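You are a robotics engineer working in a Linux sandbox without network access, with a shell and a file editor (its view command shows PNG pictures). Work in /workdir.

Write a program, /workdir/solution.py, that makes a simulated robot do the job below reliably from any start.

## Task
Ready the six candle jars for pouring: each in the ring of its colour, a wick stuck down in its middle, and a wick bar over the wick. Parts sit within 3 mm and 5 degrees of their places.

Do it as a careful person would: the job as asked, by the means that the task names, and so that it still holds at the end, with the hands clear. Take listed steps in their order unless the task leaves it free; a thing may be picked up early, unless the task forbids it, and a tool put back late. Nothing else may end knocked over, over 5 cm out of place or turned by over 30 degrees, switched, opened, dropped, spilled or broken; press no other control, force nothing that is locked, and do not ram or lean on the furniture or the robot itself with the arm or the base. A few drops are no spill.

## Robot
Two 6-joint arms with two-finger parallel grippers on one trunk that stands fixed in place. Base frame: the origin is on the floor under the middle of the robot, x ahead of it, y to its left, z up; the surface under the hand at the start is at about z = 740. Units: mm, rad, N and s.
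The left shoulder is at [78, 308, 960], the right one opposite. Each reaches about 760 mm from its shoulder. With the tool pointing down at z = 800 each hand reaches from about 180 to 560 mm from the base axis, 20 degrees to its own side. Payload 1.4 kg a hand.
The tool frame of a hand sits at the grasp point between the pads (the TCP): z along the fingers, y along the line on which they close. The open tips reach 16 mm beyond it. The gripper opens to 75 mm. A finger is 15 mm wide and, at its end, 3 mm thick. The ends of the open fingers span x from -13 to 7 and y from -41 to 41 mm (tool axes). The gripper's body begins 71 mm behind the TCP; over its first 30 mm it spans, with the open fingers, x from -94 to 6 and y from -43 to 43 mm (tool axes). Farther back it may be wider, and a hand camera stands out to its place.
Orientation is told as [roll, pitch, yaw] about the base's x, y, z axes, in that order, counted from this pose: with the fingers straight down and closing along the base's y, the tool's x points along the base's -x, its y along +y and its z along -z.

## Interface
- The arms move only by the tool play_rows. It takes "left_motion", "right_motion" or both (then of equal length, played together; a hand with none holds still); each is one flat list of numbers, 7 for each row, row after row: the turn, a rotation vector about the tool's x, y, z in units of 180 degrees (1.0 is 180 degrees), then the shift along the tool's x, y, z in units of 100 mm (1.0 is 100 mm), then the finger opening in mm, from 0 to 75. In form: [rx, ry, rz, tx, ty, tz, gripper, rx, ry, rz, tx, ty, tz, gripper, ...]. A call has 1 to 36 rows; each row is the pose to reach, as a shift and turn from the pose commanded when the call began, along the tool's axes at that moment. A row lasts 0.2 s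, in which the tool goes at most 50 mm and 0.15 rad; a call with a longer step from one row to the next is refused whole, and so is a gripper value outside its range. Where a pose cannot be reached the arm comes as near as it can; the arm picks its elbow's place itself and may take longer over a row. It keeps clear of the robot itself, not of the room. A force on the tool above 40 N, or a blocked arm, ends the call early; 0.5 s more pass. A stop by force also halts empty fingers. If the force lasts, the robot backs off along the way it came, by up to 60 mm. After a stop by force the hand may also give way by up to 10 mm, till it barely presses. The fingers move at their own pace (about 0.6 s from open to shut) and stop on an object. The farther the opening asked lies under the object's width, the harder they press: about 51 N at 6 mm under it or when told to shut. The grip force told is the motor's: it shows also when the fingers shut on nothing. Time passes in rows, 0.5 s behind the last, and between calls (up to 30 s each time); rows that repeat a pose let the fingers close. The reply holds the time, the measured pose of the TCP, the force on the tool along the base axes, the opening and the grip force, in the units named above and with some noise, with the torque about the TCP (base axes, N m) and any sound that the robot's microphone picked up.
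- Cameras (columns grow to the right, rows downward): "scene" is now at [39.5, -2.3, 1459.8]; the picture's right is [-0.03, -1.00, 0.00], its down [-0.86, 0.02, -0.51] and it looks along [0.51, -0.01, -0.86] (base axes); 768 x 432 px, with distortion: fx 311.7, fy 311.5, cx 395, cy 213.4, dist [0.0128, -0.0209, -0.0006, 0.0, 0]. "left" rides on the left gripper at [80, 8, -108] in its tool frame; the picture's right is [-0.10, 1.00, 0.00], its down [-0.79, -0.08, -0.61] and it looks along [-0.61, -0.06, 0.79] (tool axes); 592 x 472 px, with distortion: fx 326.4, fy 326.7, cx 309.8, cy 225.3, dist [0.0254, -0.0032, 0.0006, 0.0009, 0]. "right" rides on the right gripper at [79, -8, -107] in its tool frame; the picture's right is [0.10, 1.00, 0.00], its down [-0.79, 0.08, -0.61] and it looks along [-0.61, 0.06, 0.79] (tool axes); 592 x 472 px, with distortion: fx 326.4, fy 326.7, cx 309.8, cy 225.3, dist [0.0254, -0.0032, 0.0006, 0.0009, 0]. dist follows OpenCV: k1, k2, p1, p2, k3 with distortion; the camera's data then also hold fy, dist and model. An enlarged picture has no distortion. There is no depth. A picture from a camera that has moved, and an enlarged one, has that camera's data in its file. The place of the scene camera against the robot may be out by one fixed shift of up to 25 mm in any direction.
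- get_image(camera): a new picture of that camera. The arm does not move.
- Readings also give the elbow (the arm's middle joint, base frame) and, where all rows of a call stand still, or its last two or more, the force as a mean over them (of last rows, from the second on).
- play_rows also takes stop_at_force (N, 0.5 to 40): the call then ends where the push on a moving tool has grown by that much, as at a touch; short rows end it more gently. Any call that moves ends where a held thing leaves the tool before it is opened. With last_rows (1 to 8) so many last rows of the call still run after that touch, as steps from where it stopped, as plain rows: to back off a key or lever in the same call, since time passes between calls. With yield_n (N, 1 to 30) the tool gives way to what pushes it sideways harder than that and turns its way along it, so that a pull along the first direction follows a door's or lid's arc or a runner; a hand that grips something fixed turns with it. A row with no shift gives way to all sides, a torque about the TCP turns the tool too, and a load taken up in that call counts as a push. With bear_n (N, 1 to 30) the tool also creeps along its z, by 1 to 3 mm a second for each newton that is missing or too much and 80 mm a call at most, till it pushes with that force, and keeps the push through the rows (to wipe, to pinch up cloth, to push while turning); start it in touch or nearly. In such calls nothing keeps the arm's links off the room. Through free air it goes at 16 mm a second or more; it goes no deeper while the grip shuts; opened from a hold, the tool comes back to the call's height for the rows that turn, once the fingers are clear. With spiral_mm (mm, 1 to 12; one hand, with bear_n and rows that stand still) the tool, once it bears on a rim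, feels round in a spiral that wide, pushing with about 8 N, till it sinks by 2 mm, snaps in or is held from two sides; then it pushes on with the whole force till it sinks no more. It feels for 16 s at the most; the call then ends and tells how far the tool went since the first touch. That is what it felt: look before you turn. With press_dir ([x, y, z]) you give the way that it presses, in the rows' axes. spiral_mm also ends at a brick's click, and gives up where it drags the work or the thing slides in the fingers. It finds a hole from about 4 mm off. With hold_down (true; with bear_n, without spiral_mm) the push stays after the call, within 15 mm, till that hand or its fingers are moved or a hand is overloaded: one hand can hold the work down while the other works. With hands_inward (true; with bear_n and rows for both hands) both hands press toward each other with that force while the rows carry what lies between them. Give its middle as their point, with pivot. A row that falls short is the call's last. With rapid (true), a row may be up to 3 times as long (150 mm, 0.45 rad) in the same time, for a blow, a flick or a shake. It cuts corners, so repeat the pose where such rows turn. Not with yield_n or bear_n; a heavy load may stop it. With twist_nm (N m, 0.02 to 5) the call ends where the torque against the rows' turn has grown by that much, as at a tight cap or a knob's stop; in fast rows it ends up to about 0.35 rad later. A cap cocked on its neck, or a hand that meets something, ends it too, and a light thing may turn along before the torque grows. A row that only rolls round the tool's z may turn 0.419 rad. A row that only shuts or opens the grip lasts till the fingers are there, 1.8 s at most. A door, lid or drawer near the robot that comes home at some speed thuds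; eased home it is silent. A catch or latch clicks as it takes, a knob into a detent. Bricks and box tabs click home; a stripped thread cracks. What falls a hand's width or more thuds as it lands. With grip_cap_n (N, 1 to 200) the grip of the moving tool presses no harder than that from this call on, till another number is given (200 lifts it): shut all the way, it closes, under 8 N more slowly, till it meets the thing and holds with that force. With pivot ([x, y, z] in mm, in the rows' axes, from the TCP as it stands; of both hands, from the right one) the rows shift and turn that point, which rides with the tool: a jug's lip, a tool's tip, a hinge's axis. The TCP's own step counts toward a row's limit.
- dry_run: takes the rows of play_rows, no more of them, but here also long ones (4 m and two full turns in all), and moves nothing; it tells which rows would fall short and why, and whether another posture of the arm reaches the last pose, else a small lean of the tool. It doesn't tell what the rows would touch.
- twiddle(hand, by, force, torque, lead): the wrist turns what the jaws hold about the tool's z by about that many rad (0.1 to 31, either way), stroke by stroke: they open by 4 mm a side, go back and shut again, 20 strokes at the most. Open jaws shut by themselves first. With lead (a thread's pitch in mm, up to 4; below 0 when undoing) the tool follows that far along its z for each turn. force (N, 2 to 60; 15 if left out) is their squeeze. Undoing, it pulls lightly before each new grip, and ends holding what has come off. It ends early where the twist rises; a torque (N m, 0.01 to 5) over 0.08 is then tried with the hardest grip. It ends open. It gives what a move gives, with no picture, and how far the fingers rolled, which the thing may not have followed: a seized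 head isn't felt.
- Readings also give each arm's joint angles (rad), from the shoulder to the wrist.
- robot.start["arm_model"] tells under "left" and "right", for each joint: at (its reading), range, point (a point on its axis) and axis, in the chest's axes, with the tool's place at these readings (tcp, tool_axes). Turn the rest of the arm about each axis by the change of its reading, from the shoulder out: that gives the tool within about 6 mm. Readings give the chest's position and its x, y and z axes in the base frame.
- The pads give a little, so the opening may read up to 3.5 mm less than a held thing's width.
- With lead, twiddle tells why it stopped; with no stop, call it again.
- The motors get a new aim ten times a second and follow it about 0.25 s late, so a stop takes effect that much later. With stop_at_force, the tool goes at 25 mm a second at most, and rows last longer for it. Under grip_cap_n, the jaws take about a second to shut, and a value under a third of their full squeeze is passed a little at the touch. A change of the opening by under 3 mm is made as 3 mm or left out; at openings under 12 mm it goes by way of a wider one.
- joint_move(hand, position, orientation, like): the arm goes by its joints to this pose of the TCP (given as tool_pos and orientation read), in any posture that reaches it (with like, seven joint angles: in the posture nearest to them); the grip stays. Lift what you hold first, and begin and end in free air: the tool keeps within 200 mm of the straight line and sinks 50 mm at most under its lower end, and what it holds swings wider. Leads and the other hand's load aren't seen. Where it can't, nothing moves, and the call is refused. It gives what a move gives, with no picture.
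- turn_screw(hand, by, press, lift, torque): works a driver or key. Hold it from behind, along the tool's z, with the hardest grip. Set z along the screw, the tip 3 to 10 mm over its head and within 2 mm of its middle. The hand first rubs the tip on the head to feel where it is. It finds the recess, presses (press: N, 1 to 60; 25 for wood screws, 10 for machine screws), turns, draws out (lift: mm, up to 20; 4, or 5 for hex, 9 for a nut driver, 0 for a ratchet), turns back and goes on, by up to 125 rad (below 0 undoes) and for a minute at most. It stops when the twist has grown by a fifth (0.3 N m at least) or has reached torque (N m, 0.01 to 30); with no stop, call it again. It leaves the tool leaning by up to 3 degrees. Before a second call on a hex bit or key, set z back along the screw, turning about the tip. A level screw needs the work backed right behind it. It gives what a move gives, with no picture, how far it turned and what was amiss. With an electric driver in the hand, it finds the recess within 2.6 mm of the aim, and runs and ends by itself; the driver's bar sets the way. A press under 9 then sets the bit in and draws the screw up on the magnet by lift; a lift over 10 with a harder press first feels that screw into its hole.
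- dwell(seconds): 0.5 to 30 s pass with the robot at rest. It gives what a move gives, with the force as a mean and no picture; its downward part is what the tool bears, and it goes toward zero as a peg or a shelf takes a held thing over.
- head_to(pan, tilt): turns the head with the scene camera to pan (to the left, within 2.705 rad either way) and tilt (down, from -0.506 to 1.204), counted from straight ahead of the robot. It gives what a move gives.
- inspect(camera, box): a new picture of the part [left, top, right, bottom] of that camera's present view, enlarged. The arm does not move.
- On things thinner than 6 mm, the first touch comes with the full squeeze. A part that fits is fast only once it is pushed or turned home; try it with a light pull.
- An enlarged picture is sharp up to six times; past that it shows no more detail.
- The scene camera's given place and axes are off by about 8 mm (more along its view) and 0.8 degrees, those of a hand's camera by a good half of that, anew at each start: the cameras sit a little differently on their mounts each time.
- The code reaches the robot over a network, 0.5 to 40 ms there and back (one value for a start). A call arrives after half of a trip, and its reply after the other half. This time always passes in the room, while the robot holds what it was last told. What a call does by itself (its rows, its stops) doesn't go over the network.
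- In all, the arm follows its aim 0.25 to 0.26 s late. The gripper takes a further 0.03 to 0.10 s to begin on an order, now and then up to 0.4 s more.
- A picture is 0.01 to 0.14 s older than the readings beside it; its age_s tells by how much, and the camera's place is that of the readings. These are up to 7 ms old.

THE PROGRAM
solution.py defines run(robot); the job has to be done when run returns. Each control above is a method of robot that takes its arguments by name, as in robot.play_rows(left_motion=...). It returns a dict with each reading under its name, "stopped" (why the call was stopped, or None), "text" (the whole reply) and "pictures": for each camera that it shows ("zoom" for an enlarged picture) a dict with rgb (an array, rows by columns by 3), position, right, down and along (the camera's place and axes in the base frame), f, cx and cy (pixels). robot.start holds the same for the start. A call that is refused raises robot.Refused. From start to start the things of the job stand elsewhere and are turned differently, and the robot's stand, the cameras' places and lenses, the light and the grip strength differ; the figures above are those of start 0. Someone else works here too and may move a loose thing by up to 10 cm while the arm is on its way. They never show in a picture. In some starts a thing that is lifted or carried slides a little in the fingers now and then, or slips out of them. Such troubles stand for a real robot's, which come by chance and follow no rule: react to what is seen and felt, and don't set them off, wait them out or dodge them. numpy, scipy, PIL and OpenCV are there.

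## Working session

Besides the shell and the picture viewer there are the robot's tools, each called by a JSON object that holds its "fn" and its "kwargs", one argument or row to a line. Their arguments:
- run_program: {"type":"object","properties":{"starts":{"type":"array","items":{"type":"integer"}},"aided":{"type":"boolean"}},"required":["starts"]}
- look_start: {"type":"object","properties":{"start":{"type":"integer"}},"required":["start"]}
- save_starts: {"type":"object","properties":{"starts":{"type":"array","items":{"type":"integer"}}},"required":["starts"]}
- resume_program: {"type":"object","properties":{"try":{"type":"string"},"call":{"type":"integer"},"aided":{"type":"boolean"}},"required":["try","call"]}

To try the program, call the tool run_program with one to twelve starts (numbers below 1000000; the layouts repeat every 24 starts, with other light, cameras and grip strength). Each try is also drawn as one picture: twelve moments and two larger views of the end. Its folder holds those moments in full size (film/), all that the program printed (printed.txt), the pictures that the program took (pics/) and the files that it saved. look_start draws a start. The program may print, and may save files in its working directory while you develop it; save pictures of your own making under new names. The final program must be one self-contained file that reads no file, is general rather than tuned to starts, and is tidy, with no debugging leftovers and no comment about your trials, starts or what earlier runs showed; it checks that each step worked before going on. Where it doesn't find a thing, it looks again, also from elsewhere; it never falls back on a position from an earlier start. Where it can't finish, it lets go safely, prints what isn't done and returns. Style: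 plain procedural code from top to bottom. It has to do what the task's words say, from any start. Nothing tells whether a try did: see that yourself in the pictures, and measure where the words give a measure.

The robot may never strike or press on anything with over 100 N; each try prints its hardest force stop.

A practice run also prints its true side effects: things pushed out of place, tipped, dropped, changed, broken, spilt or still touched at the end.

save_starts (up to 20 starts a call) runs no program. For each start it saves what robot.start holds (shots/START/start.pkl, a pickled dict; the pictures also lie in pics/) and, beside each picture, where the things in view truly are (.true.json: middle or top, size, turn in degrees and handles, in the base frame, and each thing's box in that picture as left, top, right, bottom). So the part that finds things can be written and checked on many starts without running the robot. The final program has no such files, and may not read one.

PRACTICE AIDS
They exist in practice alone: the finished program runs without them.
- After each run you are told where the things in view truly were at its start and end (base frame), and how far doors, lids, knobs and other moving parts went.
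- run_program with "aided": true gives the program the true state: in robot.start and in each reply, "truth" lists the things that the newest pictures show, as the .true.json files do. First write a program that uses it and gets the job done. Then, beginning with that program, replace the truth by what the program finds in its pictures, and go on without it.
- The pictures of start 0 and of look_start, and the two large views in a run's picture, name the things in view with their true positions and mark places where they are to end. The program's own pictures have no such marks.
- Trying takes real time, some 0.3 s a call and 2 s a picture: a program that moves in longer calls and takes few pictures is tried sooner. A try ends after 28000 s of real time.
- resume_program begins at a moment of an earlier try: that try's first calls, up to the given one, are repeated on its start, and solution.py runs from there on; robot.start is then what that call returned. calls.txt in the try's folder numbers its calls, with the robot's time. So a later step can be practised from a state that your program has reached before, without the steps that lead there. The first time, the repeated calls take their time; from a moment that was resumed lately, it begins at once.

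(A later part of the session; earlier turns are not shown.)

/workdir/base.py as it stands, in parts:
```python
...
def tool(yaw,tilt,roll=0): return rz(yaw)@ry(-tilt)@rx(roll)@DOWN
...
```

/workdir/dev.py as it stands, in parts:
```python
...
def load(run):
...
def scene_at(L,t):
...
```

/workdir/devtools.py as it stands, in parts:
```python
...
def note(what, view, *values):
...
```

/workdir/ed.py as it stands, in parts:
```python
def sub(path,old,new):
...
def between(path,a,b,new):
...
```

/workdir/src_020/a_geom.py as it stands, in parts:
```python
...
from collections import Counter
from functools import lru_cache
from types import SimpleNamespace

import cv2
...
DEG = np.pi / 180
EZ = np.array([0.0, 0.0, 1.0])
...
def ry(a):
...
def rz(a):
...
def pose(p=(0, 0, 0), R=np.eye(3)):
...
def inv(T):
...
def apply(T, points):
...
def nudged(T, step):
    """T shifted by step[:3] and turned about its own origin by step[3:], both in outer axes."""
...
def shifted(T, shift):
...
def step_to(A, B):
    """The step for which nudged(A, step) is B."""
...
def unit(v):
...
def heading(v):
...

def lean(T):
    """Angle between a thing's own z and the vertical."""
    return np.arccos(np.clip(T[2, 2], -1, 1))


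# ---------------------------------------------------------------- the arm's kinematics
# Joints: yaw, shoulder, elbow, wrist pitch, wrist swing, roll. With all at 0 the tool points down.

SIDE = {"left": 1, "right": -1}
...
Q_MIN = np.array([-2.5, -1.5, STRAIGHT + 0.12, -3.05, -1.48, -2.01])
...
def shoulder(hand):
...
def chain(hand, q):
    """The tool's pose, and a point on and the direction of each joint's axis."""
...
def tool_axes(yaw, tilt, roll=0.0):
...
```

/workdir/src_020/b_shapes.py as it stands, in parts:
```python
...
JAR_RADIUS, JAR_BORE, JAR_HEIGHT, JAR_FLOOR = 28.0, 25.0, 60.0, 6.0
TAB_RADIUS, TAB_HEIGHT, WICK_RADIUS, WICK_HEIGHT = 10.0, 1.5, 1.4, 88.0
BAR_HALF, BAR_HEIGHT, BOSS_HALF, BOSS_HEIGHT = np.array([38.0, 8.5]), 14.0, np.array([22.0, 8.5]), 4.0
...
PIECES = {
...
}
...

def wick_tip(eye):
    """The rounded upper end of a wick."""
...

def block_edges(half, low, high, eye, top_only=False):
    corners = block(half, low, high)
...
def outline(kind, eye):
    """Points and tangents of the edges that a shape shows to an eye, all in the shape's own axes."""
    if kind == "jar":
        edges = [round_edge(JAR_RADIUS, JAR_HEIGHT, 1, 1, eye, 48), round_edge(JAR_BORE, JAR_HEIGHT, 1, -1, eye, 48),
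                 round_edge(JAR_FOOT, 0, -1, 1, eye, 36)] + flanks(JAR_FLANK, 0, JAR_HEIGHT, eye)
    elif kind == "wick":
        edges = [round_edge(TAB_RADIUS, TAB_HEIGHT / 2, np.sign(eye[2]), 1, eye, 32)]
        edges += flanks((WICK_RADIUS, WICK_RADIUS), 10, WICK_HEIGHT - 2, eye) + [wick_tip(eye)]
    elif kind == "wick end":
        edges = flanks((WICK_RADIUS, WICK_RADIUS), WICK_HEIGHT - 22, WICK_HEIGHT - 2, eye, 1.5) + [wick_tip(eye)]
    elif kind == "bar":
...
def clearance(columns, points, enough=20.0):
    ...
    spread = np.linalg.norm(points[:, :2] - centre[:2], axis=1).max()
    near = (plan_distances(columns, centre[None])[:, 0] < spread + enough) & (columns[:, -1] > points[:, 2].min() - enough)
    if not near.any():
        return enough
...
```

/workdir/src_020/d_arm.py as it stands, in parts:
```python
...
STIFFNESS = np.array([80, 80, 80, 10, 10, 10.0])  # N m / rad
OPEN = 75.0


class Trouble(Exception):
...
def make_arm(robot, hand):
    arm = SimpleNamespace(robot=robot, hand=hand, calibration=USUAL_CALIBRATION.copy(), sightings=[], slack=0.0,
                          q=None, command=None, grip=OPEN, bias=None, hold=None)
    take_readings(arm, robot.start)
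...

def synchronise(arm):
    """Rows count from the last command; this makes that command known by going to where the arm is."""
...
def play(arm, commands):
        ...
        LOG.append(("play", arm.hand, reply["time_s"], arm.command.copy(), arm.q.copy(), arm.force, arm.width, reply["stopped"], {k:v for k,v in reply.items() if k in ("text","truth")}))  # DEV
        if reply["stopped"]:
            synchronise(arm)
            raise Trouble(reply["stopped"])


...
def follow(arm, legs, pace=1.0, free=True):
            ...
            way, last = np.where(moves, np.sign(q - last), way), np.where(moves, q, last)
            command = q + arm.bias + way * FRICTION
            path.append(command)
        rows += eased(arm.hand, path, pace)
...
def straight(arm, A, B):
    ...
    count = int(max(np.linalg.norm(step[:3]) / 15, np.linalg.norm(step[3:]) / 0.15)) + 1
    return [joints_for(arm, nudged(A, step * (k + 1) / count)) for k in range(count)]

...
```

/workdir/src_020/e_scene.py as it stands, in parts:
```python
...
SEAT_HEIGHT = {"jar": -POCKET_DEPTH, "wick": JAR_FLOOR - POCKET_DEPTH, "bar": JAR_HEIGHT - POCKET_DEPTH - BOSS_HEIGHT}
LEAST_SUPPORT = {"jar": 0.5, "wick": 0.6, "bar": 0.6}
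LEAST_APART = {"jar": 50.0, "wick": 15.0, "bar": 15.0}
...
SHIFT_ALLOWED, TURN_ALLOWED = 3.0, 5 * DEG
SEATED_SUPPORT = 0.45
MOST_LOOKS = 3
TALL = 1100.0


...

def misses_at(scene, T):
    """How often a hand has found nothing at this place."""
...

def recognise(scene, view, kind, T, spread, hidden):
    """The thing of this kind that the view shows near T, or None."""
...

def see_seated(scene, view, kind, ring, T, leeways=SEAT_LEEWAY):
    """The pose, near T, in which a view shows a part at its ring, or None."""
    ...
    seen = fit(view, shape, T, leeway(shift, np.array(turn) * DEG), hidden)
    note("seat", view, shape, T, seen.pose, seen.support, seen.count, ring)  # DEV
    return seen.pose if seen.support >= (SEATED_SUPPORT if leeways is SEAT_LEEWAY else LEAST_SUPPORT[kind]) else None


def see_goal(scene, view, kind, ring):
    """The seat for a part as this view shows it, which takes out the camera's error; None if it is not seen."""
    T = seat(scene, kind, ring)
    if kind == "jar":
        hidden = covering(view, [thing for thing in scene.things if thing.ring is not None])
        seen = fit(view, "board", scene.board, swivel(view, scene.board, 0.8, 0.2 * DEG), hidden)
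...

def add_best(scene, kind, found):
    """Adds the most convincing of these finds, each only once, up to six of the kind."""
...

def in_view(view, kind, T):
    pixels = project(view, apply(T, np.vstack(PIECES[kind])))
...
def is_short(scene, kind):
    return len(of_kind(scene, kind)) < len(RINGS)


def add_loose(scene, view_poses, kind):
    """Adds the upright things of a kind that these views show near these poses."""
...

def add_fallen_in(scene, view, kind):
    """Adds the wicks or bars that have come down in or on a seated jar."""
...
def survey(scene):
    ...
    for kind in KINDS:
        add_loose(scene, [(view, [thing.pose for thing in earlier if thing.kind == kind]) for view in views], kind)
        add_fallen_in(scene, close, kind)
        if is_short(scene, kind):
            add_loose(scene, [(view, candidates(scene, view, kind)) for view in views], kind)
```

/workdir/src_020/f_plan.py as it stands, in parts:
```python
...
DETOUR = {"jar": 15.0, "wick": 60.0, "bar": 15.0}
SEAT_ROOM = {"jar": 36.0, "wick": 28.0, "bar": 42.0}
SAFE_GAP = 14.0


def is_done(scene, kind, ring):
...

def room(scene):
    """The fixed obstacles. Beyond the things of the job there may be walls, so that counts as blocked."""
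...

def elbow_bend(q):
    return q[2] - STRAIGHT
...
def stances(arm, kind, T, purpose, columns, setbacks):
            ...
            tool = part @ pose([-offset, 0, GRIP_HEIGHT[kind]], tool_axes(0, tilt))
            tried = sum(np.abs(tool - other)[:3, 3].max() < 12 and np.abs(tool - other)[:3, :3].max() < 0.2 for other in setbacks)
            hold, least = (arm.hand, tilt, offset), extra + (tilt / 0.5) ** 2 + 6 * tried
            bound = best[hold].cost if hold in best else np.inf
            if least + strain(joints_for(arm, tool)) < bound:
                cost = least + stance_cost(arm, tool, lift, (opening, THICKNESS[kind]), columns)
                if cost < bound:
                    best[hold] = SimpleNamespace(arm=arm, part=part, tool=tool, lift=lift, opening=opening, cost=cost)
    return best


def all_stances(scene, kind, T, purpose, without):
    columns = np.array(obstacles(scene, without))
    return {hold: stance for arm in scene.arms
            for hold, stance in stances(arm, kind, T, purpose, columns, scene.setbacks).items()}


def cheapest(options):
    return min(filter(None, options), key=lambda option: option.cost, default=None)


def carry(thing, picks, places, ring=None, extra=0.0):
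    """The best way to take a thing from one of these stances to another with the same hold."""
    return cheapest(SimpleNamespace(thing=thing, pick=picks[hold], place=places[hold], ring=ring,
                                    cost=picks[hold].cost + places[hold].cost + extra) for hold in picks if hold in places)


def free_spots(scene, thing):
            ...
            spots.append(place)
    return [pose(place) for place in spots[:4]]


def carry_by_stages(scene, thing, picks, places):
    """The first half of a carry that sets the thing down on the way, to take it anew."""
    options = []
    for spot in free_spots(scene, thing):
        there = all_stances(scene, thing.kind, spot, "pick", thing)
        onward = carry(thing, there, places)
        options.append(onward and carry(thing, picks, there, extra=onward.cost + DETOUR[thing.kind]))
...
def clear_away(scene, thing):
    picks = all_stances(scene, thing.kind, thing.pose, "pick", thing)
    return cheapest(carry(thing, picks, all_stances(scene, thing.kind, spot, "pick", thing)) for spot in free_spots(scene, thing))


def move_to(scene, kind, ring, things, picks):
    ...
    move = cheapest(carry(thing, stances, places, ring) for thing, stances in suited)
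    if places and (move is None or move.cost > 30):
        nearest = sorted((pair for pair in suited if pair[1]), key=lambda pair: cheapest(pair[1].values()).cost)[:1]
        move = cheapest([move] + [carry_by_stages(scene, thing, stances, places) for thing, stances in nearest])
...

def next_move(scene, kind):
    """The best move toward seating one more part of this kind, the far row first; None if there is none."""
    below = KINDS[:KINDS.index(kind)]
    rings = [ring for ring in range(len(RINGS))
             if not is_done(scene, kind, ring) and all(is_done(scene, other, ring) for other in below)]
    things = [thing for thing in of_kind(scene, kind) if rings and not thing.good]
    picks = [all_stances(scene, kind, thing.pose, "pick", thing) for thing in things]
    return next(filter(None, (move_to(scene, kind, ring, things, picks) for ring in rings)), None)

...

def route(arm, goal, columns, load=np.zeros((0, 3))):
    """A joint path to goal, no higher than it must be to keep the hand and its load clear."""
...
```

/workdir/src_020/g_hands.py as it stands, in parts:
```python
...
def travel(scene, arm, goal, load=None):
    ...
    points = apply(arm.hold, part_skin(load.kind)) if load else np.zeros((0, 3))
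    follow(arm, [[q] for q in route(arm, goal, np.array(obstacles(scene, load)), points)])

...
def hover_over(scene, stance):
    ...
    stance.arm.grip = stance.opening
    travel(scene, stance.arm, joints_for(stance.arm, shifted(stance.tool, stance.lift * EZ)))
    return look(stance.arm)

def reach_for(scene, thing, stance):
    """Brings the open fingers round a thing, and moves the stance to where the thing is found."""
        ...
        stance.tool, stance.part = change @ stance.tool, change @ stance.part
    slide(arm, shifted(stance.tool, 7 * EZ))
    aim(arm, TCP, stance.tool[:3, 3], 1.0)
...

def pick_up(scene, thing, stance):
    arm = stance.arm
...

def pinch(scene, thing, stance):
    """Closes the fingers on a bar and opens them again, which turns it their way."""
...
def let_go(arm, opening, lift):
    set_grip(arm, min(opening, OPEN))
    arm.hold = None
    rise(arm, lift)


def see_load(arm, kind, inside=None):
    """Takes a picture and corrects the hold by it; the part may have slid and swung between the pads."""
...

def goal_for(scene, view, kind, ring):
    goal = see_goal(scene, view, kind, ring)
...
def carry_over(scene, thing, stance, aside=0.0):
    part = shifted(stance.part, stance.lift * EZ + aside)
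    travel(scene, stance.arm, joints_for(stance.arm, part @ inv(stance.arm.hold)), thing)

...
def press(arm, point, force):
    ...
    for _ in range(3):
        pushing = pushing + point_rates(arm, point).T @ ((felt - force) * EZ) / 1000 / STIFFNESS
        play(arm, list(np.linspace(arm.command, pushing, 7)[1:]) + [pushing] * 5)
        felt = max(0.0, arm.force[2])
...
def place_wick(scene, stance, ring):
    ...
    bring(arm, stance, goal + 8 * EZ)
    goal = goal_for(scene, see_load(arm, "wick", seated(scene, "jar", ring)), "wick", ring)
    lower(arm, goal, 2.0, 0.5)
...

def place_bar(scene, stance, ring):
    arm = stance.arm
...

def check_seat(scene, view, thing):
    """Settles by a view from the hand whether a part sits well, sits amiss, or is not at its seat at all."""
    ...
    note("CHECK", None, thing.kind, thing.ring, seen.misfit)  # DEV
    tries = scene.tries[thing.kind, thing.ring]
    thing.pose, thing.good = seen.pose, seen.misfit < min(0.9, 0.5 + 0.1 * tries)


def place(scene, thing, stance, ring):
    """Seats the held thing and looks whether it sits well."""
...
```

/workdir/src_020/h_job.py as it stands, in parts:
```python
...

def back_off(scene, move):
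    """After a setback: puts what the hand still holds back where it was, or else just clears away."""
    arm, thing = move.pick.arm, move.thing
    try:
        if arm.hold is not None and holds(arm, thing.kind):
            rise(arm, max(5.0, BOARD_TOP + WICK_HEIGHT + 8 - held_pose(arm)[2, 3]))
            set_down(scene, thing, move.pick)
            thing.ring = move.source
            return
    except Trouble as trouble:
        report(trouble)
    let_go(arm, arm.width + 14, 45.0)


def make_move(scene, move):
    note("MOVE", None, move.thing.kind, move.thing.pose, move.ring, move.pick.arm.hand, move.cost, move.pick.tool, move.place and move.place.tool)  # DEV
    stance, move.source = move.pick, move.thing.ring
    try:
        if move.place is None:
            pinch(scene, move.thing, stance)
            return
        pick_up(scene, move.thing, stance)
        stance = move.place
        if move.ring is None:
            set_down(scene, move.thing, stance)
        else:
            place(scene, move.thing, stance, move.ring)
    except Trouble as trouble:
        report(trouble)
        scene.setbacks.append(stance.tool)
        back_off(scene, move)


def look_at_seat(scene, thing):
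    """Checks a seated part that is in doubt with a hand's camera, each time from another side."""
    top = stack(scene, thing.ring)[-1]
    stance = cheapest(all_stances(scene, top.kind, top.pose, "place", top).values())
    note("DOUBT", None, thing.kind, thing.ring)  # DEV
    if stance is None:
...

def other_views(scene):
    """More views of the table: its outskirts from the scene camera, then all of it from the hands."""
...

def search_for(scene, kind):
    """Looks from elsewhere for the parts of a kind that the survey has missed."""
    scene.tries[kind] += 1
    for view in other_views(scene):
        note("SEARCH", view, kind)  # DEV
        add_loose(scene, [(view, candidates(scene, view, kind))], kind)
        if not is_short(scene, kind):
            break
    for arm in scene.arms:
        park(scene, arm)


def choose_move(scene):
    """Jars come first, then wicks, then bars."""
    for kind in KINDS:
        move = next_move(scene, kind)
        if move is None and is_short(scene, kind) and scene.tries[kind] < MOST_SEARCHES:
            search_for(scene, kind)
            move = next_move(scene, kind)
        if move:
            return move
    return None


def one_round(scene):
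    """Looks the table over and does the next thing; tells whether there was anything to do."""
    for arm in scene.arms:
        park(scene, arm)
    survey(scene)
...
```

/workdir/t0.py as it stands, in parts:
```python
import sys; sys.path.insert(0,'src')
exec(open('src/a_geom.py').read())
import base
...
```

```bash
cd /workdir && python3 t18.py bar 020 | cut -c1-112; cat ed.py
```

```text
start2 0 l t25 r 4 sunk  0.0 -0.0 -2.3 |true -0.5 -1.1 0 0 |hand -0.5 -0.2  0.2  0.1  0.2 |scene -0.4 -0.6 -0.3 
start2 1 l t46 r 4 sunk  0.3 -0.3  0.8 |true  0.5 -1.6 -1 6 |hand -0.3 -0.7  2.3 -1.1  1.0 |scene  1.3 -1.0  0.3
start2 2 r t51 r 4 sunk -0.6 -0.2 -2.3 |true -1.0 -0.1 0 0 |hand -0.4 -0.1 -0.6  0.2  0.1 |scene  0.1 -1.3 -0.3 
start2 3 l t 5 r 0 sunk -1.2  0.4 -3.2 |true  0.5 -0.1 0 0 |hand -1.4  0.6 -0.2  0.3  0.6 |scene -1.0  0.6 -0.3 
start20 0 r t51 r 7 sunk -0.4  0.5 -3.0 |true -2.7 -0.9 1 0 |hand -1.6  0.7 -0.3  1.0  0.1 |scene -1.1 -0.2 -0.8
start20 1 r t46 r 4 sunk -0.2 -0.6 -2.7 |true -1.7 -0.9 0 0 |hand -1.2 -0.2 -0.3  0.3  0.0 |scene -0.9 -0.5 -0.5
start20 3 r t25 r 0 sunk -0.0  0.3 -2.5 |true -0.7  0.6 0 0 |hand  0.2 -0.9  0.9  0.1  0.6 |scene  0.1  0.2 -0.6
start25 0 r t51 r 7 sunk -0.1  0.9 -1.6 |true -0.9  0.5 -1 0 |hand -0.9  0.7 -0.0 -0.5  0.2 |scene -0.9  0.7 -0.
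start25 1 r t46 r 4 sunk  0.0  0.4 -1.8 |true -0.9  0.0 0 0 |hand -0.8  0.2 -0.2 -0.2  0.2 |scene -0.6 -0.1 -0.5
start25 3 r t33 r 0 sunk  1.8  1.7  2.5 |true  1.6 -0.5 1 0 |hand  1.9  0.2 -0.1  1.3  0.1 |scene  1.6 -0.1 -0.3
start25 4 r t33 r 0 sunk -0.4 -0.3 -1.7 |true  0.1  0.0 0 0 |hand  0.2  0.2 -0.3  0.9  0.1 |scene  0.5 -0.1 -0.5
start25 5 r t46 r 0 sunk  0.8  0.0 -0.8 |true  0.1  0.0 0 0 |hand  0.1  0.4  0.2 -0.0  0.1 |scene  0.1  0.8 -0.4
start27 0 l t40 r 4 sunk -0.7  0.2 -1.9 |true -0.6  0.1 0 0 |hand -1.0  0.2 -0.3 -0.2  0.2 |scene -0.5  0.3 -0.5
start27 2 r t40 r 4 sunk -0.2  0.0 -2.9 |true -0.1 -0.9 0 0 |hand -0.6 -0.5 -0.2 -0.1  0.2 |scene -0.3 -0.7 -0.5
start27 3 r t40 r 0 sunk -0.7  0.2 -3.1 |true -0.1 -1.4 0 0 |hand -0.4  0.3 -0.4  0.5  0.4 |scene -0.4 -0.4 -0.5
start27 4 r t25 r 0 sunk -0.8 -0.9 -1.4 |true  0.9  1.1 1 0 |hand  0.4  1.6 -0.3  0.7  0.1 |scene  0.4  1.2 -0.4
start27 5 r t 5 r 0 sunk -0.5  0.4 -3.2 |true -0.1  0.1 0 0 |hand -0.2  0.2 -0.2  0.1  0.0 |scene  0.1  0.1 -0.5
start4 0 l t51 r 7 sunk  0.3 -0.2 -1.4 |true -1.4  0.0 -1 0 |hand -1.1 -0.2 -0.3 -0.7  0.1 |scene -0.2  0.2 -0.6
start4 1 r t51 r10 sunk -2.1 -0.1 -1.4 |true -2.9  0.0 0 0 |hand -3.5  0.6 -0.0 -0.3  0.1 |scene -2.4  0.3 -1.2 
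start4 3 r t40 r 4 sunk -0.7 -0.1 -2.5 |true -0.9 -0.5 0 0 |hand -1.5  0.1 -0.1  0.1  0.3 |scene -1.2 -0.2 -0.7 
start4 4 r t33 r 0 sunk -0.3 -0.2 -2.5 |true -0.9  0.0 0 0 |hand -1.0  0.1  0.0 -0.1  0.1 |scene -0.6 -0.1 -0.7 
start4 5 r t51 r 0 sunk -1.1 -0.0 -2.2 |true -0.9 -1.0 0 0 |hand -1.1  0.1 -0.2  0.0  0.2 |scene -0.7 -0.3 -0.4 
def sub(path,old,new):
    path='/workdir/src/'+path; s=open(path).read(); assert s.count(old)==1,(path,old,s.count(old)); open(path,'w').write(s.replace(old,new))
def between(path,a,b,new):
    path='/workdir/src/'+path; s=open(path).read(); i=s.index(a); j=s.index(b,i) if b else len(s); open(path,'w').write(s[:i]+new+s[j:])
```

```bash
cd /workdir && diff -rq src src_020; cat > p1.py <<'EOF'
from ed import *
# shapes
sub('b_shapes.py','= 10.0, 1.5, 1.4, 88.0','= 10.0, 1.9, 1.4, 88.0')
between('b_shapes.py','def wick_tip(eye):','def block_edges','')
sub('b_shapes.py','''        edges = [round_edge(TAB_RADIUS, TAB_HEIGHT / 2, np.sign(eye[2]), 1, eye, 32)]
        edges += flanks((WICK_RADIUS, WICK_RADIUS), 10, WICK_HEIGHT - 2, eye) + [wick_tip(eye)]
''','''        edges = [round_edge(TAB_RADIUS, TAB_HEIGHT, 1, 1, eye, 32), round_edge(TAB_RADIUS, 0, -1, 1, eye, 24)]
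        edges += flanks((WICK_RADIUS, WICK_RADIUS), 10, WICK_HEIGHT - 2, eye)
''')
sub('b_shapes.py','WICK_HEIGHT - 2, eye, 1.5) + [wick_tip(eye)]','WICK_HEIGHT - 2, eye, 1.5)')
sub('b_shapes.py','''    near = (plan_distances(columns, centre[None])[:, 0] < spread + enough) & (columns[:, -1] > points[:, 2].min() - enough)
''','''    near = plan_distances(columns, centre[None])[:, 0] < spread + enough
    near &= columns[:, -1] > points[:, 2].min() - enough
''')
sub('a_geom.py','''def lean(T):
    """Angle between a thing's own z and the vertical."""
    return np.arccos(np.clip(T[2, 2], -1, 1))
''','''def lean(T):
    """Angle between a thing's own z and the vertical."""
    return np.arccos(np.clip(T[2, 2], -1, 1))


def upright(T):
    return pose(T[:3, 3], rz(heading(T[:3, 0])))
''')
# arm
sub('d_arm.py','grip=OPEN, bias=None, hold=None)','grip=OPEN, bias=None, hold=None, load=0.0)')
sub('d_arm.py','''def synchronise(arm):''','''def nearest_joints(arm, T):
    """The readings for T or, if that lies too far out, for the first pose in reach on the way to the shoulder."""
    q = joints_for(arm, T)
    while q[2] < Q_MIN[2] + 0.08:
        T = shifted(T, 2 * unit(shoulder(arm.hand) - T[:3, 3]))
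        q = joints_for(arm, T)
    return q


def lead_for(arm, q, point, force):
    """How far the soft joints must be commanded ahead for a point of the tool to push upward with a force."""
    T, origins, axes = chain(arm.hand, q)
    return force * np.cross(axes, apply(T, point) - origins)[:, 2] / 1000 / STIFFNESS


def synchronise(arm):''')
sub('d_arm.py','''        if reply["stopped"]:
            synchronise(arm)
            raise Trouble(reply["stopped"])
''','''        if reply["stopped"] or "out of reach" in reply["text"]:
            synchronise(arm)
            raise Trouble(reply["stopped"] or "the %s arm fell short" % arm.hand)
''')
sub('d_arm.py','command = q + arm.bias + way * FRICTION\n','command = q + arm.bias + way * FRICTION + lead_for(arm, q, TCP, arm.load)\n')
sub('d_arm.py','OPEN = 75.0\n','OPEN = 75.0\nTCP = np.zeros(3)\n')
sub('d_arm.py','return [joints_for(arm, nudged(A, step','return [nearest_joints(arm, nudged(A, step')
# scene
sub('e_scene.py','LEAST_SUPPORT = {"jar": 0.5, "wick": 0.6, "bar": 0.6}','LEAST_SUPPORT = {"jar": 0.5, "wick": 0.55, "bar": 0.6}')
sub('e_scene.py','''def misses_at(scene, T):''','''def by_tip(view, T, hidden):
    """A wick at T, moved along the line of sight to where the stroke that it draws in the picture ends."""
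    rises = np.arange(-12, 7, 0.2)
    points = apply(T, np.outer(WICK_HEIGHT + rises, EZ))
    if sample(1 - (hidden | view.masked), project(view, points)).min() < 1:
        return T
    sight = apply(T, WICK_HEIGHT * EZ) - view.camera[:3, 3]
    across = 2 * WICK_RADIUS * unit(np.cross(EZ, sight))
    left, centre, right = (colours_at(view, points + side * across) for side in (-1, 0, 1))
    own = np.median(centre[rises < -7], axis=0)
    likeness = np.linalg.norm(centre - (left + right) / 2, axis=1) - np.linalg.norm(centre - own, axis=1)
    slope = min(2.0, np.hypot(sight[0], sight[1]) / abs(sight[2]))
    return shifted(T, rises[np.cumsum(likeness).argmax()] * slope * unit(sight * [1, 1, 0]))


def misses_at(scene, T):''')
between('e_scene.py','def recognise(','    if kind == "jar":\n        shade','''def recognise(scene, view, kind, T, leniency=0.0):
    """The loose thing of this kind that the view shows near T, or None."""
    hidden = in_front(view, scene.things, T)
    seen = fit(view, kind, T, leeway((3, 3, 0.7), (0, 0, 4 * DEG * (kind == "bar"))), hidden)
    thing = make_thing(kind, seen.pose, merit=seen.support ** 2 * np.sqrt(seen.count))
    thing.support = seen.support  # DEV
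    if seen.count < 20 or seen.support < LEAST_SUPPORT[kind] - leniency:
        return None
''')
sub('e_scene.py','''    note("seat", view, shape, T, seen.pose, seen.support, seen.count, ring)  # DEV
    return seen.pose if seen.support >= (SEATED_SUPPORT if leeways is SEAT_LEEWAY else LEAST_SUPPORT[kind]) else None
''','''    note("seat", view, shape, T, seen.pose, seen.support, seen.count, ring)  # DEV
    if seen.support < (SEATED_SUPPORT if leeways is SEAT_LEEWAY else LEAST_SUPPORT[kind]):
        return None
    if kind == "wick":
        return by_tip(view, seen.pose, hidden)
    if kind == "bar" and leeways is SEAT_LEEWAY:
        return perched_bar(view, shifted(upright(seen.pose), (T - seen.pose)[2, 3] * EZ), hidden, seen.pose)
    return seen.pose
''')
sub('e_scene.py','''def see_seated(''','''def perched_bar(view, level, hidden, otherwise):
    """The pose of a bar that has one end of its boss on the jar's rim, if that fits the view better than a level one."""
    fits = [fit(view, "bar", level @ pose(abs(end) * BOSS_HEIGHT / 2 * EZ, ry(end * PERCH)),
                leeway((2, 2, 0.2), (0, 0, 3 * DEG)), hidden) for end in (0, -1, 1)]
    best = max(fits, key=lambda seen: seen.support)
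    note("perch", view, *[seen.support for seen in fits])  # DEV
    return best.pose if best.support > fits[0].support + 0.025 else otherwise


def see_seated(''')
sub('e_scene.py','SEATED_SUPPORT = 0.45\n','SEATED_SUPPORT = 0.45\nPERCH = 5 * DEG\n')
between('e_scene.py','def add_best(','def in_view(','')
between('e_scene.py','def add_loose(','def add_fallen_in(','''def is_wanted(scene, thing):
    """Whether a find is of a kind that is short, and is neither known already nor known to be false."""
    gaps = [np.linalg.norm(middle(thing) - middle(other)) for other in of_kind(scene, thing.kind)]
    return (is_short(scene, thing.kind) and min(gaps, default=np.inf) > LEAST_APART[thing.kind]
            and misses_at(scene, thing.pose) < MOST_MISSES)


def finds(scene, view_poses, kind):
    """The upright things of a kind that these views show near these poses."""
    return [recognise(scene, view, kind, T) for view, poses in view_poses for T in poses if in_view(view, kind, T)]


def ranked(scene, found):
    return sorted(filter(None, found), key=lambda thing: -thing.merit / (1 + misses_at(scene, thing.pose)))


def add_loose(scene, found):
    for thing in ranked(scene, found):
        if is_wanted(scene, thing):
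            scene.things.append(thing)


def add_confirmed(scene, found):
    """Adds those finds that a much enlarged view bears out."""
    for rough in ranked(scene, found):
        if is_wanted(scene, rough):
            view = zoom_on(scene, apply(rough.pose, np.vstack(PIECES[rough.kind])))
            thing = recognise(scene, view, rough.kind, rough.pose, 0.1)
            note("confirm", view, rough.kind, rough.pose, thing and thing.pose, thing and thing.support, rough.support)  # DEV
            add_loose(scene, [thing])


''')
sub('e_scene.py','MOST_LOOKS = 3\n','MOST_LOOKS = 3\nMOST_MISSES = 3\n')
sub('e_scene.py','''        add_loose(scene, [(view, [thing.pose for thing in earlier if thing.kind == kind]) for view in views], kind)
        add_fallen_in(scene, close, kind)
        if is_short(scene, kind):
            add_loose(scene, [(view, candidates(scene, view, kind)) for view in views], kind)
''','''        places = [thing.pose for thing in earlier if thing.kind == kind]
        add_loose(scene, finds(scene, [(view, places) for view in views], kind))
        add_fallen_in(scene, close, kind)
        if is_short(scene, kind):
            add_confirmed(scene, finds(scene, [(view, candidates(scene, view, kind)) for view in views], kind))
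''')
EOF
python3 p1.py && grep -n "recognise\|add_loose\|add_best" src/*.py
```

```text
src/e_scene.py:198:def recognise(scene, view, kind, T, leniency=0.0):
src/e_scene.py:336:    return [recognise(scene, view, kind, T) for view, poses in view_poses for T in poses if in_view(view, kind, T)]
src/e_scene.py:343:def add_loose(scene, found):
src/e_scene.py:354:            thing = recognise(scene, view, rough.kind, rough.pose, 0.1)
src/e_scene.py:356:            add_loose(scene, [thing])
src/e_scene.py:382:        add_loose(scene, finds(scene, [(view, places) for view in views], kind))
src/g_hands.py:54:        seen = recognise(scene, view, kind, thing.pose, spread, in_front(view, scene.things, thing.pose))
src/h_job.py:88:        add_loose(scene, [(view, candidates(scene, view, kind))], kind)
```

```bash
cd /workdir && cat > p2.py <<'EOF'
from ed import *
sub('e_scene.py','''def recognise(scene, view, kind, T, leniency=0.0):
    """The loose thing of this kind that the view shows near T, or None."""
    hidden = in_front(view, scene.things, T)
    seen = fit(view, kind, T, leeway((3, 3, 0.7), (0, 0, 4 * DEG * (kind == "bar"))), hidden)
''','''def recognise(scene, view, kind, T, leniency=0.0, z_leeway=0.0):
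    """The loose thing of this kind that the view shows near T, or None."""
    hidden = in_front(view, scene.things, T)
    seen = fit(view, kind, T, leeway((3, 3, z_leeway), (0, 0, 4 * DEG * (kind == "bar"))), hidden)
''')
# plan
sub('f_plan.py','SAFE_GAP = 14.0\n','SAFE_GAP = 14.0\nSWELLING = np.array([0, 0, 0, 0, 0, 8.0, 0, 18.0])  # added to low obstacles that the hand travels over\n')
between('f_plan.py','def room(scene):','def elbow_bend','''def own_body(arm):
    """The arm's foot and its half of the robot's stand."""
    T = base_error(arm.hand, arm.calibration)
    return [column(T @ pose(shoulder(arm.hand)), 1020.0, thickness=60.0),
            column(T @ pose([0, 210 * SIDE[arm.hand], 0]), 860.0, (158, 210))]


def room(scene):
    """The fixed obstacles. Beyond the things of the job there may be walls, so that counts as blocked."""
    y = [thing.pose[1, 3] for thing in scene.things]
    left, right = max(y + [330]) + 120, min(y + [-330]) - 120
    far = max([thing.pose[0, 3] for thing in scene.things] + [760]) + 65
    walls = [column(pose([500, side, 0]), TALL, (500, 100)) for side in (left + 100, right - 100)]
    walls.append(column(pose([far + 100, 0, 0]), TALL, (100, 1000)))
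    return floors(scene) + scene.poster + walls + [c for arm in scene.arms for c in own_body(arm)]


def obstacles(scene, *without):
    things = [thing for thing in scene.things if not any(thing is other for other in without)]
    return np.array(room(scene) + [c for thing in things for c in columns_of(thing.kind, thing.pose)])


''')
sub('f_plan.py','''            hold, least = (arm.hand, tilt, offset), extra + (tilt / 0.5) ** 2 + 6 * tried
''','''            hold, least = (arm.hand, tilt, offset), extra + (tilt / 0.5) ** 2 + 6 * tried
            if purpose == "place" and tilt > 42 * DEG:
                least += FLAT_VIEW[kind]
''')
sub('f_plan.py','''            tried = sum(np.abs(tool - other)[:3, 3].max() < 12 and np.abs(tool - other)[:3, :3].max() < 0.2 for other in setbacks)
''','''            tried = sum(np.all(np.abs(tool - other)[:3] < [0.2, 0.2, 0.2, 12]) for other in setbacks)
''')
sub('f_plan.py','SEAT_ROOM =','FLAT_VIEW = {"jar": 0.0, "wick": 8.0, "bar": 45.0}  # what it costs when the camera sees a seat almost edge-on\nSEAT_ROOM =')
sub('f_plan.py','''                    best[hold] = SimpleNamespace(arm=arm, part=part, tool=tool, lift=lift, opening=opening, cost=cost)
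''','''                    best[hold] = SimpleNamespace(arm=arm, hold=hold, part=part, tool=tool, lift=lift, opening=opening,
                                                 cost=cost)
''')
between('f_plan.py','def all_stances(','def cheapest','''def all_stances(scene, kind, T, purpose, without):
    """The stances of both arms, as if one thing were not there. A wick that goes through the bar is no obstacle."""
    threaded = [wick for wick in of_kind(scene, "wick") if kind == "bar" and np.linalg.norm((wick.pose - T)[:2, 3]) < 10]
    columns = obstacles(scene, without, *threaded)
    return {hold: stance for arm in scene.arms
            for hold, stance in stances(arm, kind, T, purpose, columns, scene.setbacks).items()}


def ways_to_take(scene, thing):
    """The stances for picking a thing up; a bar comes off its wick the way that it went on."""
    on_wick = thing.kind == "bar" and thing.ring is not None
    return all_stances(scene, thing.kind, thing.pose, "place" if on_wick else "pick", thing)


''')
sub('f_plan.py','''    picks = all_stances(scene, thing.kind, thing.pose, "pick", thing)
    return cheapest(carry(thing, picks, all_stances(scene, thing.kind, spot, "pick", thing)) for spot in free_spots(scene, thing))
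''','''    picks = ways_to_take(scene, thing)
    return cheapest(carry(thing, picks, there) for there in ways_to_leave(scene, thing))
''')
sub('f_plan.py','''    return [pose(place) for place in spots[:4]]
''','''    return [pose(place) for place in spots[:4]]


def ways_to_leave(scene, thing):
    """For each free spot, the stances for setting a thing down there."""
    return [all_stances(scene, thing.kind, spot, "pick", thing) for spot in free_spots(scene, thing)]
''')
sub('f_plan.py','''    for spot in free_spots(scene, thing):
        there = all_stances(scene, thing.kind, spot, "pick", thing)
        onward''','''    for there in ways_to_leave(scene, thing):
        onward''')
sub('f_plan.py','''    if places and (move is None or move.cost > 30):
''','''    if places and (move is None or (move.cost > 30 and not there)):
''')
sub('f_plan.py','''    picks = [all_stances(scene, kind, thing.pose, "pick", thing) for thing in things]
''','''    picks = [ways_to_take(scene, thing) for thing in things]
''')
between('f_plan.py','def route(',None,'''def route(arm, goal, columns, load):
    """A joint path to goal, no higher than it must be to keep the hand and its load clear."""
    points, options = np.vstack([*hand_skin(arm.hand, arm.grip), load]), []
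    swollen = columns + np.outer(columns[:, -1] < 1000, SWELLING)

    def least_gap(a, b, columns):
        placed = (apply(tool_pose(arm, q), points) for q in np.linspace(a, b, int(np.abs(b - a).max() / 0.02) + 2))
        return min(min(clearance(columns, at, SAFE_GAP), at[:, 2].min() - TABLE) for at in placed)

    for height in np.arange(0, 330, 25):
        up, over = (raised(q, max(0.0, TABLE + 75 + height - tool_pose(arm, q)[2, 3]) / 400) for q in (arm.q, goal))
        short = SAFE_GAP - least_gap(up, over, swollen)
        for end, top in ((arm.q, up), (goal, over)):
            short += max(0.0, least_gap(end, end, columns) - least_gap(end, top, columns) - 2)
        options.append((short, height, [up, over, goal]))
        if short <= 0:
            break
    return min(options, key=lambda option: option[:2])[2]


''')
# hands
sub('g_hands.py','TCP = np.zeros(3)\nPRESS = 10.0\n','''WEIGHT = {"jar": 1.0, "wick": 0.0, "bar": 0.1}
PRESS = 10.0
MISFIT_ACCEPTED = {"jar": 0.9, "wick": 0.65, "bar": 0.65}
''')
sub('g_hands.py','route(arm, goal, np.array(obstacles(scene, load)), points)','route(arm, goal, obstacles(scene, load), points)')
sub('g_hands.py','travel(scene, stance.arm, joints_for(stance.arm, shifted(','travel(scene, stance.arm, nearest_joints(stance.arm, shifted(')
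sub('g_hands.py','travel(scene, stance.arm, joints_for(stance.arm, part @','travel(scene, stance.arm, nearest_joints(stance.arm, part @')
between('g_hands.py','def reach_for(','    slide(arm, shifted(stance.tool, 7 * EZ))','''def see_again(scene, view, thing):
    """Where a view from the hand shows a thing that is about to be taken."""
    if thing.ring is not None:
        seen = see_seated(scene, view, thing.kind, thing.ring, thing.pose)
        if seen is None:
            thing.good = None
            raise Trouble("the %s is not seen at its ring" % thing.kind)
        return seen
    seen = recognise(scene, view, thing.kind, thing.pose, 0.12, 0.7)
    note("pick", view, thing.kind, thing.pose, seen and seen.pose, seen and seen.support)  # DEV
    if seen is None:
        scene.misses.append(thing.pose)
        raise Trouble("the %s is not where it was" % thing.kind)
    return seen.pose


def reach_for(scene, thing, stance):
    """Brings the open fingers round a thing, and moves the stance to where the thing is found."""
    arm, kind = stance.arm, thing.kind
    seen = see_again(scene, hover_over(scene, stance), thing)
    change, thing.pose = upright(seen) @ inv(upright(thing.pose)), seen
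    stance.tool, stance.part = change @ stance.tool, change @ stance.part
''')
between('g_hands.py','def pick_up(','def pinch(','''def take(scene, thing, stance):
    """Grips a thing. The pads centre it and turn it their way, but leave its swing between them as it is."""
    arm = stance.arm
    reach_for(scene, thing, stance)
    set_grip(arm, 0)
    check_grip(arm, thing.kind)
    planned = inv(stance.tool) @ stance.part
    arm.hold = nudged(planned, step_to(planned, inv(tool_pose(arm)) @ stance.part) * [1, 0, 1, 0, 1, 0])
    note("grip", None, thing.kind, arm.hold[:3, 3], arm.width)  # DEV
    arm.load = WEIGHT[thing.kind]
    thing.ring = thing.good = None


''')
sub('g_hands.py','''    arm.hold = None
    rise(arm, lift)
''','''    arm.hold, arm.load = None, 0.0
    rise(arm, lift)
''')
between('g_hands.py','def see_load(','def goal_for','''def see_load(arm, kind, insist=True, inside=None):
    """Takes a picture and corrects the hold by it; the part may have slid and swung between the pads."""
    check_grip(arm, kind)
    view = look(arm)
    T, hidden = view.tool @ arm.hold, inside and jar_wall(view, inside.pose)
    swing = np.r_[np.cross(view.tool[:3, 1], view.tool[:3, :3] @ arm.hold[:3, 3]), view.tool[:3, 1]]
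    fits = []
    for slip, sway in ((0.2, 0.2),) if inside else ((2.5, 1.5), (6.0, 6.0)):
        spread = np.c_[leeway((slip, 1.2, slip), (0.7 * DEG, 0, 0.7 * DEG), view.tool[:3, :3]), swing * sway * DEG]
        fits.append(fit(view, kind, T, spread, hidden))
        note("held", view, kind, T, fits[-1].pose, fits[-1].support, fits[-1].count)  # DEV
    seen = fits[-1] if fits[-1].support > fits[0].support + 0.07 else fits[0]
    if seen.support > 0.45:
        arm.hold = inv(view.tool) @ seen.pose
    elif insist:
        raise Trouble("the %s is not seen in the hand" % kind)
    view.masked |= cover(view, [apply(view.tool @ arm.hold, piece) for piece in PIECES[kind]])
    return view


''')
sub('g_hands.py','''        pushing = pushing + point_rates(arm, point).T @ ((felt - force) * EZ) / 1000 / STIFFNESS
''','''        pushing = pushing + lead_for(arm, arm.q, point, felt - force)
''')
sub('g_hands.py','see_load(arm, "wick", seated(scene, "jar", ring))','see_load(arm, "wick", False, seated(scene, "jar", ring))')
between('g_hands.py','def place_bar(','def check_seat(','''def slot_offset(stance):
    """How far the middle of the slot lies beside that of the underside, for a bar that is held rolled."""
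    return BAR_HEIGHT / 2 * (stance.part[:3, 2] * [1, 1, 0])


def thread_bar(scene, stance, ring):
    """Brings the bar's slot down over the wick's tip."""
    arm, slot = stance.arm, slot_offset(stance)
    view = see_load(arm, "bar")
    goal, wick = goal_for(scene, view, "bar", ring), measure(scene, view, "wick", ring)
    if wick is None:
        seated(scene, "wick", ring).good = None
        raise Trouble("the wick is not seen in its jar")
    tip = apply(wick.pose, WICK_HEIGHT * EZ) + goal - seat(scene, "bar", ring)[:3, 3] - goal_shift(scene, "bar", ring)
    bring(arm, stance, tip - slot + 7 * EZ)
    lower(arm, tip - slot / 2, 5.0, 0.7)
    bring(arm, stance, goal - slot + 10 * EZ, 0.25)
    if held_pose(arm)[2, 3] > goal[2] + 20:
        raise Trouble("the bar does not go over the wick")


def land_bar(scene, stance, ring):
    """Sets the threaded bar on the jar's rim; held rolled, it touches with its lower edge first."""
    goal = goal_for(scene, see_load(stance.arm, "bar", False), "bar", ring)
    touch = BAR_HALF[1] * np.sin(lean(stance.part))
    lower(stance.arm, goal - slot_offset(stance) + (touch + 2.5) * EZ, 2.5, 0.6)


''')
sub('g_hands.py','''    tries = scene.tries[thing.kind, thing.ring]
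    thing.pose, thing.good = seen.pose, seen.misfit < min(0.9, 0.5 + 0.1 * tries)
''','''    accepted = MISFIT_ACCEPTED[thing.kind] + 0.1 * (scene.tries[thing.kind, thing.ring] - 1)
    thing.pose, thing.good = seen.pose, seen.misfit < np.clip(accepted, 0.65, 0.9)
''')
between('g_hands.py','def place(scene',None,'''def place(scene, thing, stance, ring, threaded):
    """Seats the held thing and looks whether it sits well. A bar may be on its wick already."""
    arm, kind = stance.arm, thing.kind
    if threaded:
        bring(arm, stance, held_pose(arm)[:3, 3] + 9 * EZ, 0.25)
    elif kind == "bar":
        carry_over(scene, thing, stance, -20 * np.sign(stance.part[0, 1]) * stance.part[:3, 1])
        thread_bar(scene, stance, ring)
    else:
        carry_over(scene, thing, stance)
    {"jar": place_jar, "wick": place_wick, "bar": land_bar}[kind](scene, stance, ring)
    thing.pose, thing.ring, thing.good, thing.looks = seat(scene, kind, ring), ring, None, 0
    scene.tries[kind, ring] += 1
    let_go(arm, stance.opening, stance.lift)
    check_seat(scene, look(arm), thing)


''')
# job
between('h_job.py','def back_off(','def look_at_seat','''def back_off(scene, move):
    """After a setback: sets down what the hand still holds, or else just clears away."""
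    arm, thing = move.pick.arm, move.thing
    try:
        if arm.hold is not None and holds(arm, thing.kind):
            rise(arm, max(5.0, BOARD_TOP + WICK_HEIGHT + 8 - held_pose(arm)[2, 3]))
            spot = cheapest(there.get(move.pick.hold) for there in ways_to_leave(scene, thing))
            set_down(scene, thing, spot or move.pick)
            return
    except Trouble as trouble:
        report(trouble)
    let_go(arm, arm.width + 14, 45.0)


def make_move(scene, move):
    note("MOVE", None, move.thing.kind, move.thing.pose, move.ring, move.pick.arm.hand, move.cost, move.pick.tool, move.place and move.place.tool)  # DEV
    thing, stance = move.thing, move.pick
    threaded = thing.kind == "bar" and thing.ring is not None and thing.ring == move.ring
    try:
        if move.place is None:
            pinch(scene, thing, stance)
            return
        take(scene, thing, stance)
        if not threaded:
            rise(stance.arm, stance.lift)
            check_grip(stance.arm, thing.kind)
        stance = move.place
        if move.ring is None:
            set_down(scene, thing, stance)
        else:
            place(scene, thing, stance, move.ring, threaded)
    except Trouble as trouble:
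        report(trouble)
        scene.setbacks.append(stance.tool)
        back_off(scene, move)


''')
sub('h_job.py','add_loose(scene, [(view, candidates(scene, view, kind))], kind)','add_loose(scene, finds(scene, [(view, candidates(scene, view, kind))], kind))')
between('h_job.py','def search_for(','def one_round','''def search_for(scene, kind):
    """Looks from elsewhere for the parts of a kind that the survey has missed, or has where no hand can get."""
    scene.tries[kind] += 1
    doubtful = [thing for thing in of_kind(scene, kind) if thing.ring is None and not ways_to_take(scene, thing)]
    scene.misses += [thing.pose for thing in doubtful] * MOST_MISSES
    scene.things = [thing for thing in scene.things if not any(thing is other for other in doubtful)]
    for view in other_views(scene) if is_short(scene, kind) else ():
        note("SEARCH", view, kind)  # DEV
        add_loose(scene, finds(scene, [(view, candidates(scene, view, kind))], kind))
        if not is_short(scene, kind):
            break
    for arm in scene.arms:
        park(scene, arm)


def choose_move(scene):
    """Jars come first, then wicks, then bars."""
    for kind in KINDS:
        move = next_move(scene, kind)
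        if move is None and open_rings(scene, kind) and scene.tries[kind] < MOST_SEARCHES:
            search_for(scene, kind)
            move = next_move(scene, kind)
        if move:
            return move
    return None


''')
sub('f_plan.py','''def next_move(scene, kind):
    """The best move toward seating one more part of this kind, the far row first; None if there is none."""
    below = KINDS[:KINDS.index(kind)]
    rings = [ring for ring in range(len(RINGS))
             if not is_done(scene, kind, ring) and all(is_done(scene, other, ring) for other in below)]
''','''def open_rings(scene, kind):
    """The rings at which a part of this kind comes next."""
    return [ring for ring in range(len(RINGS)) if not is_done(scene, kind, ring)
            and all(is_done(scene, other, ring) for other in KINDS[:KINDS.index(kind)])]


def next_move(scene, kind):
    """The best move toward seating one more part of this kind, the far row first; None if there is none."""
    rings = open_rings(scene, kind)
''')
EOF
python3 p2.py && python3 build.py final && python3 lint.py | grep -v "unused local"; python3 build.py
```

```text
1782 lines
unused: ['run']
long lines: []
1853 lines
```

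```bash
cd /workdir && cat > p3.py <<'EOF'
from ed import *
sub('e_scene.py','''    return len(of_kind(scene, kind)) < len(RINGS)
''','''    """Whether parts of this kind are missing; finds that have failed a hand before do not count."""
    sure = [thing for thing in of_kind(scene, kind) if thing.ring is not None or not misses_at(scene, thing.pose)]
    return len(sure) < len(RINGS)
''')
between('h_job.py','def other_views(','def choose_move','''def hand_views(scene, arm):
    """Views of the table from a hand."""
    for yaw, reach in ((35, 250), (35, 430), (0, 430), (0, 250), (-40, 250), (-40, 430)):
        R = rz(SIDE[arm.hand] * yaw * DEG)
        tool = pose(shoulder(arm.hand) + R @ [reach, 0, -50], R @ tool_axes(0, 5 * DEG))
        if stance_cost(arm, tool, 0, [arm.grip], obstacles(scene)) < np.inf:
            travel(scene, arm, joints_for(arm, tool))
            yield look(arm)


def search_for(scene, kind):
    """Looks for missing parts from elsewhere: in other parts of the scene camera's view, then with the hands."""
    scene.tries[kind] += 1
    scene.misses += [thing.pose for thing in of_kind(scene, kind)
                     if thing.ring is None and not misses_at(scene, thing.pose) and not ways_to_take(scene, thing)]
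    for x, y in product((300, 720), (520, 0, -520)):
        if is_short(scene, kind):
            view = zoom_on_table(scene, x, y, (220, 280))
            note("SEARCH", view, kind)  # DEV
            add_confirmed(scene, finds(scene, [(view, candidates(scene, view, kind))], kind))
    for arm in scene.arms:
        for view in hand_views(scene, arm) if is_short(scene, kind) else ():
            note("SEARCH", view, kind)  # DEV
            add_loose(scene, finds(scene, [(view, candidates(scene, view, kind))], kind))
            if not is_short(scene, kind):
                break
        park(scene, arm)


''')
sub('a_geom.py','from functools import lru_cache\n','from functools import lru_cache\nfrom itertools import product\n')
EOF
python3 p3.py && python3 build.py && cat > t26.py <<'EOF'
from dev import *
# plan everything from a first survey, as if each move went well
for run in sys.argv[1:]:
    L=load(run); E=[e for e in L if e[0]=='things']; th,board,cards,poster,cals=pickle.loads(E[0][1])
    s=scene_at(L,1e9); s.things=th; out=[]; t0=time.process_time()
    for n in range(30):
        m=next(filter(None,(next_move(s,k) for k in KINDS)),None)
        if m is None: break
        t=m.thing; arm=m.pick.arm; arm.q=parked(arm); arm.grip=m.pick.opening
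        tl=round(m.pick.hold[1]/DEG)
        if m.place is None: out.append('pinch'); t.pose=m.pick.part; continue
        roll=lean(m.place.part)/DEG
        out.append('%s%s%s:%d/t%d%s'%(t.kind[0],'-' if m.ring is None else m.ring,arm.hand[0],m.cost,tl,'r%d'%round(roll) if roll>1 else ''))
        if m.ring is None: t.pose=m.place.part
        else: t.pose,t.ring,t.good=seat(s,t.kind,m.ring),m.ring,True
    print(run,'%.0fs'%(time.process_time()-t0),sum(bool(t.good) for t in s.things),' '.join(out))
EOF
python3 t26.py 020_start2 020_start4 020_start6 020_start20 020_start25 020_start27
```

```text
1855 lines
020_start2 6s 18 j0l:1/t25 j1l:1/t25 j2l:4/t40 j3l:8/t56 j4l:0/t5 j5l:2/t33 w0l:1/t25 w1l:2/t33 w2l:3/t40 w3l:1/t15 w4r:2/t33 w5r:1/t25 b-r:25/t5 b0l:9/t15r7 b-r:28/t15 b1l:11/t33r7 b2r:13/t40r7 b3r:22/t40r10 b4r:14/t40 b5r:29/t40
020_start4 7s 18 j0l:3/t40 j1l:7/t51 j2r:2/t33 j3l:6/t51 j4l:2/t33 j5l:5/t46 w0l:4/t40 w1r:4/t40 w2r:3/t33 w3r:2/t33 w4r:1/t25 w5r:0/t15 b-r:45/t5 b0l:29/t40r14 b1r:32/t40r14 b2r:26/t40r12 b3r:8/t40r4 pinch b4r:20/t40 pinch b-r:34/t51 b5r:3/t15
020_start6 18s 12 j0l:4/t40 j1r:3/t40 j-l:24/t51 j2r:2/t33 j3l:1/t25 j4l:9/t56 j5l:7/t46 w0l:9/t40 w1r:3/t40 w2r:2/t33 w3r:2/t33 w4r:1/t25 w5r:0/t15 pinch pinch pinch pinch pinch pinch pinch pinch pinch pinch pinch pinch pinch pinch pinch pinch pinch
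020_start20 4s 16 j0l:3/t40 j1l:8/t56 j2r:1/t25 j3l:21/t62 j4l:2/t33 j5l:7/t51 w0r:3/t40 w1r:2/t33 w2r:1/t25 w3r:1/t25 w4r:0/t15 w5r:0/t5 b0r:19/t40r10 b1r:12/t40r7 b2r:10/t25r7 b3r:3/t25
020_start25 5s 18 j0l:1/t25 j1l:2/t33 j2r:5/t46 j3l:0/t5 j4l:0/t15 j5l:2/t33 w0l:7/t40 w1r:3/t33 w2r:1/t25 w3r:2/t33 w4r:1/t25 w5r:0/t5 b0r:29/t40r14 b1r:11/t40r7 b2r:7/t33r4 b3r:14/t40 pinch b4r:4/t33 pinch b5r:58/t51
020_start27 5s 18 j0l:1/t25 j1l:3/t33 j2r:1/t25 j3l:9/t51 j4l:2/t33 j5l:2/t33 w0l:2/t33 w1r:3/t40 w2r:2/t25 w3r:2/t33 w4r:1/t25 w5r:0/t15 b-r:25/t5 b0l:9/t40r4 b1r:13/t40r7 b2r:9/t40r4 b3r:5/t40 b4r:3/t25 b5r:2/t5
```

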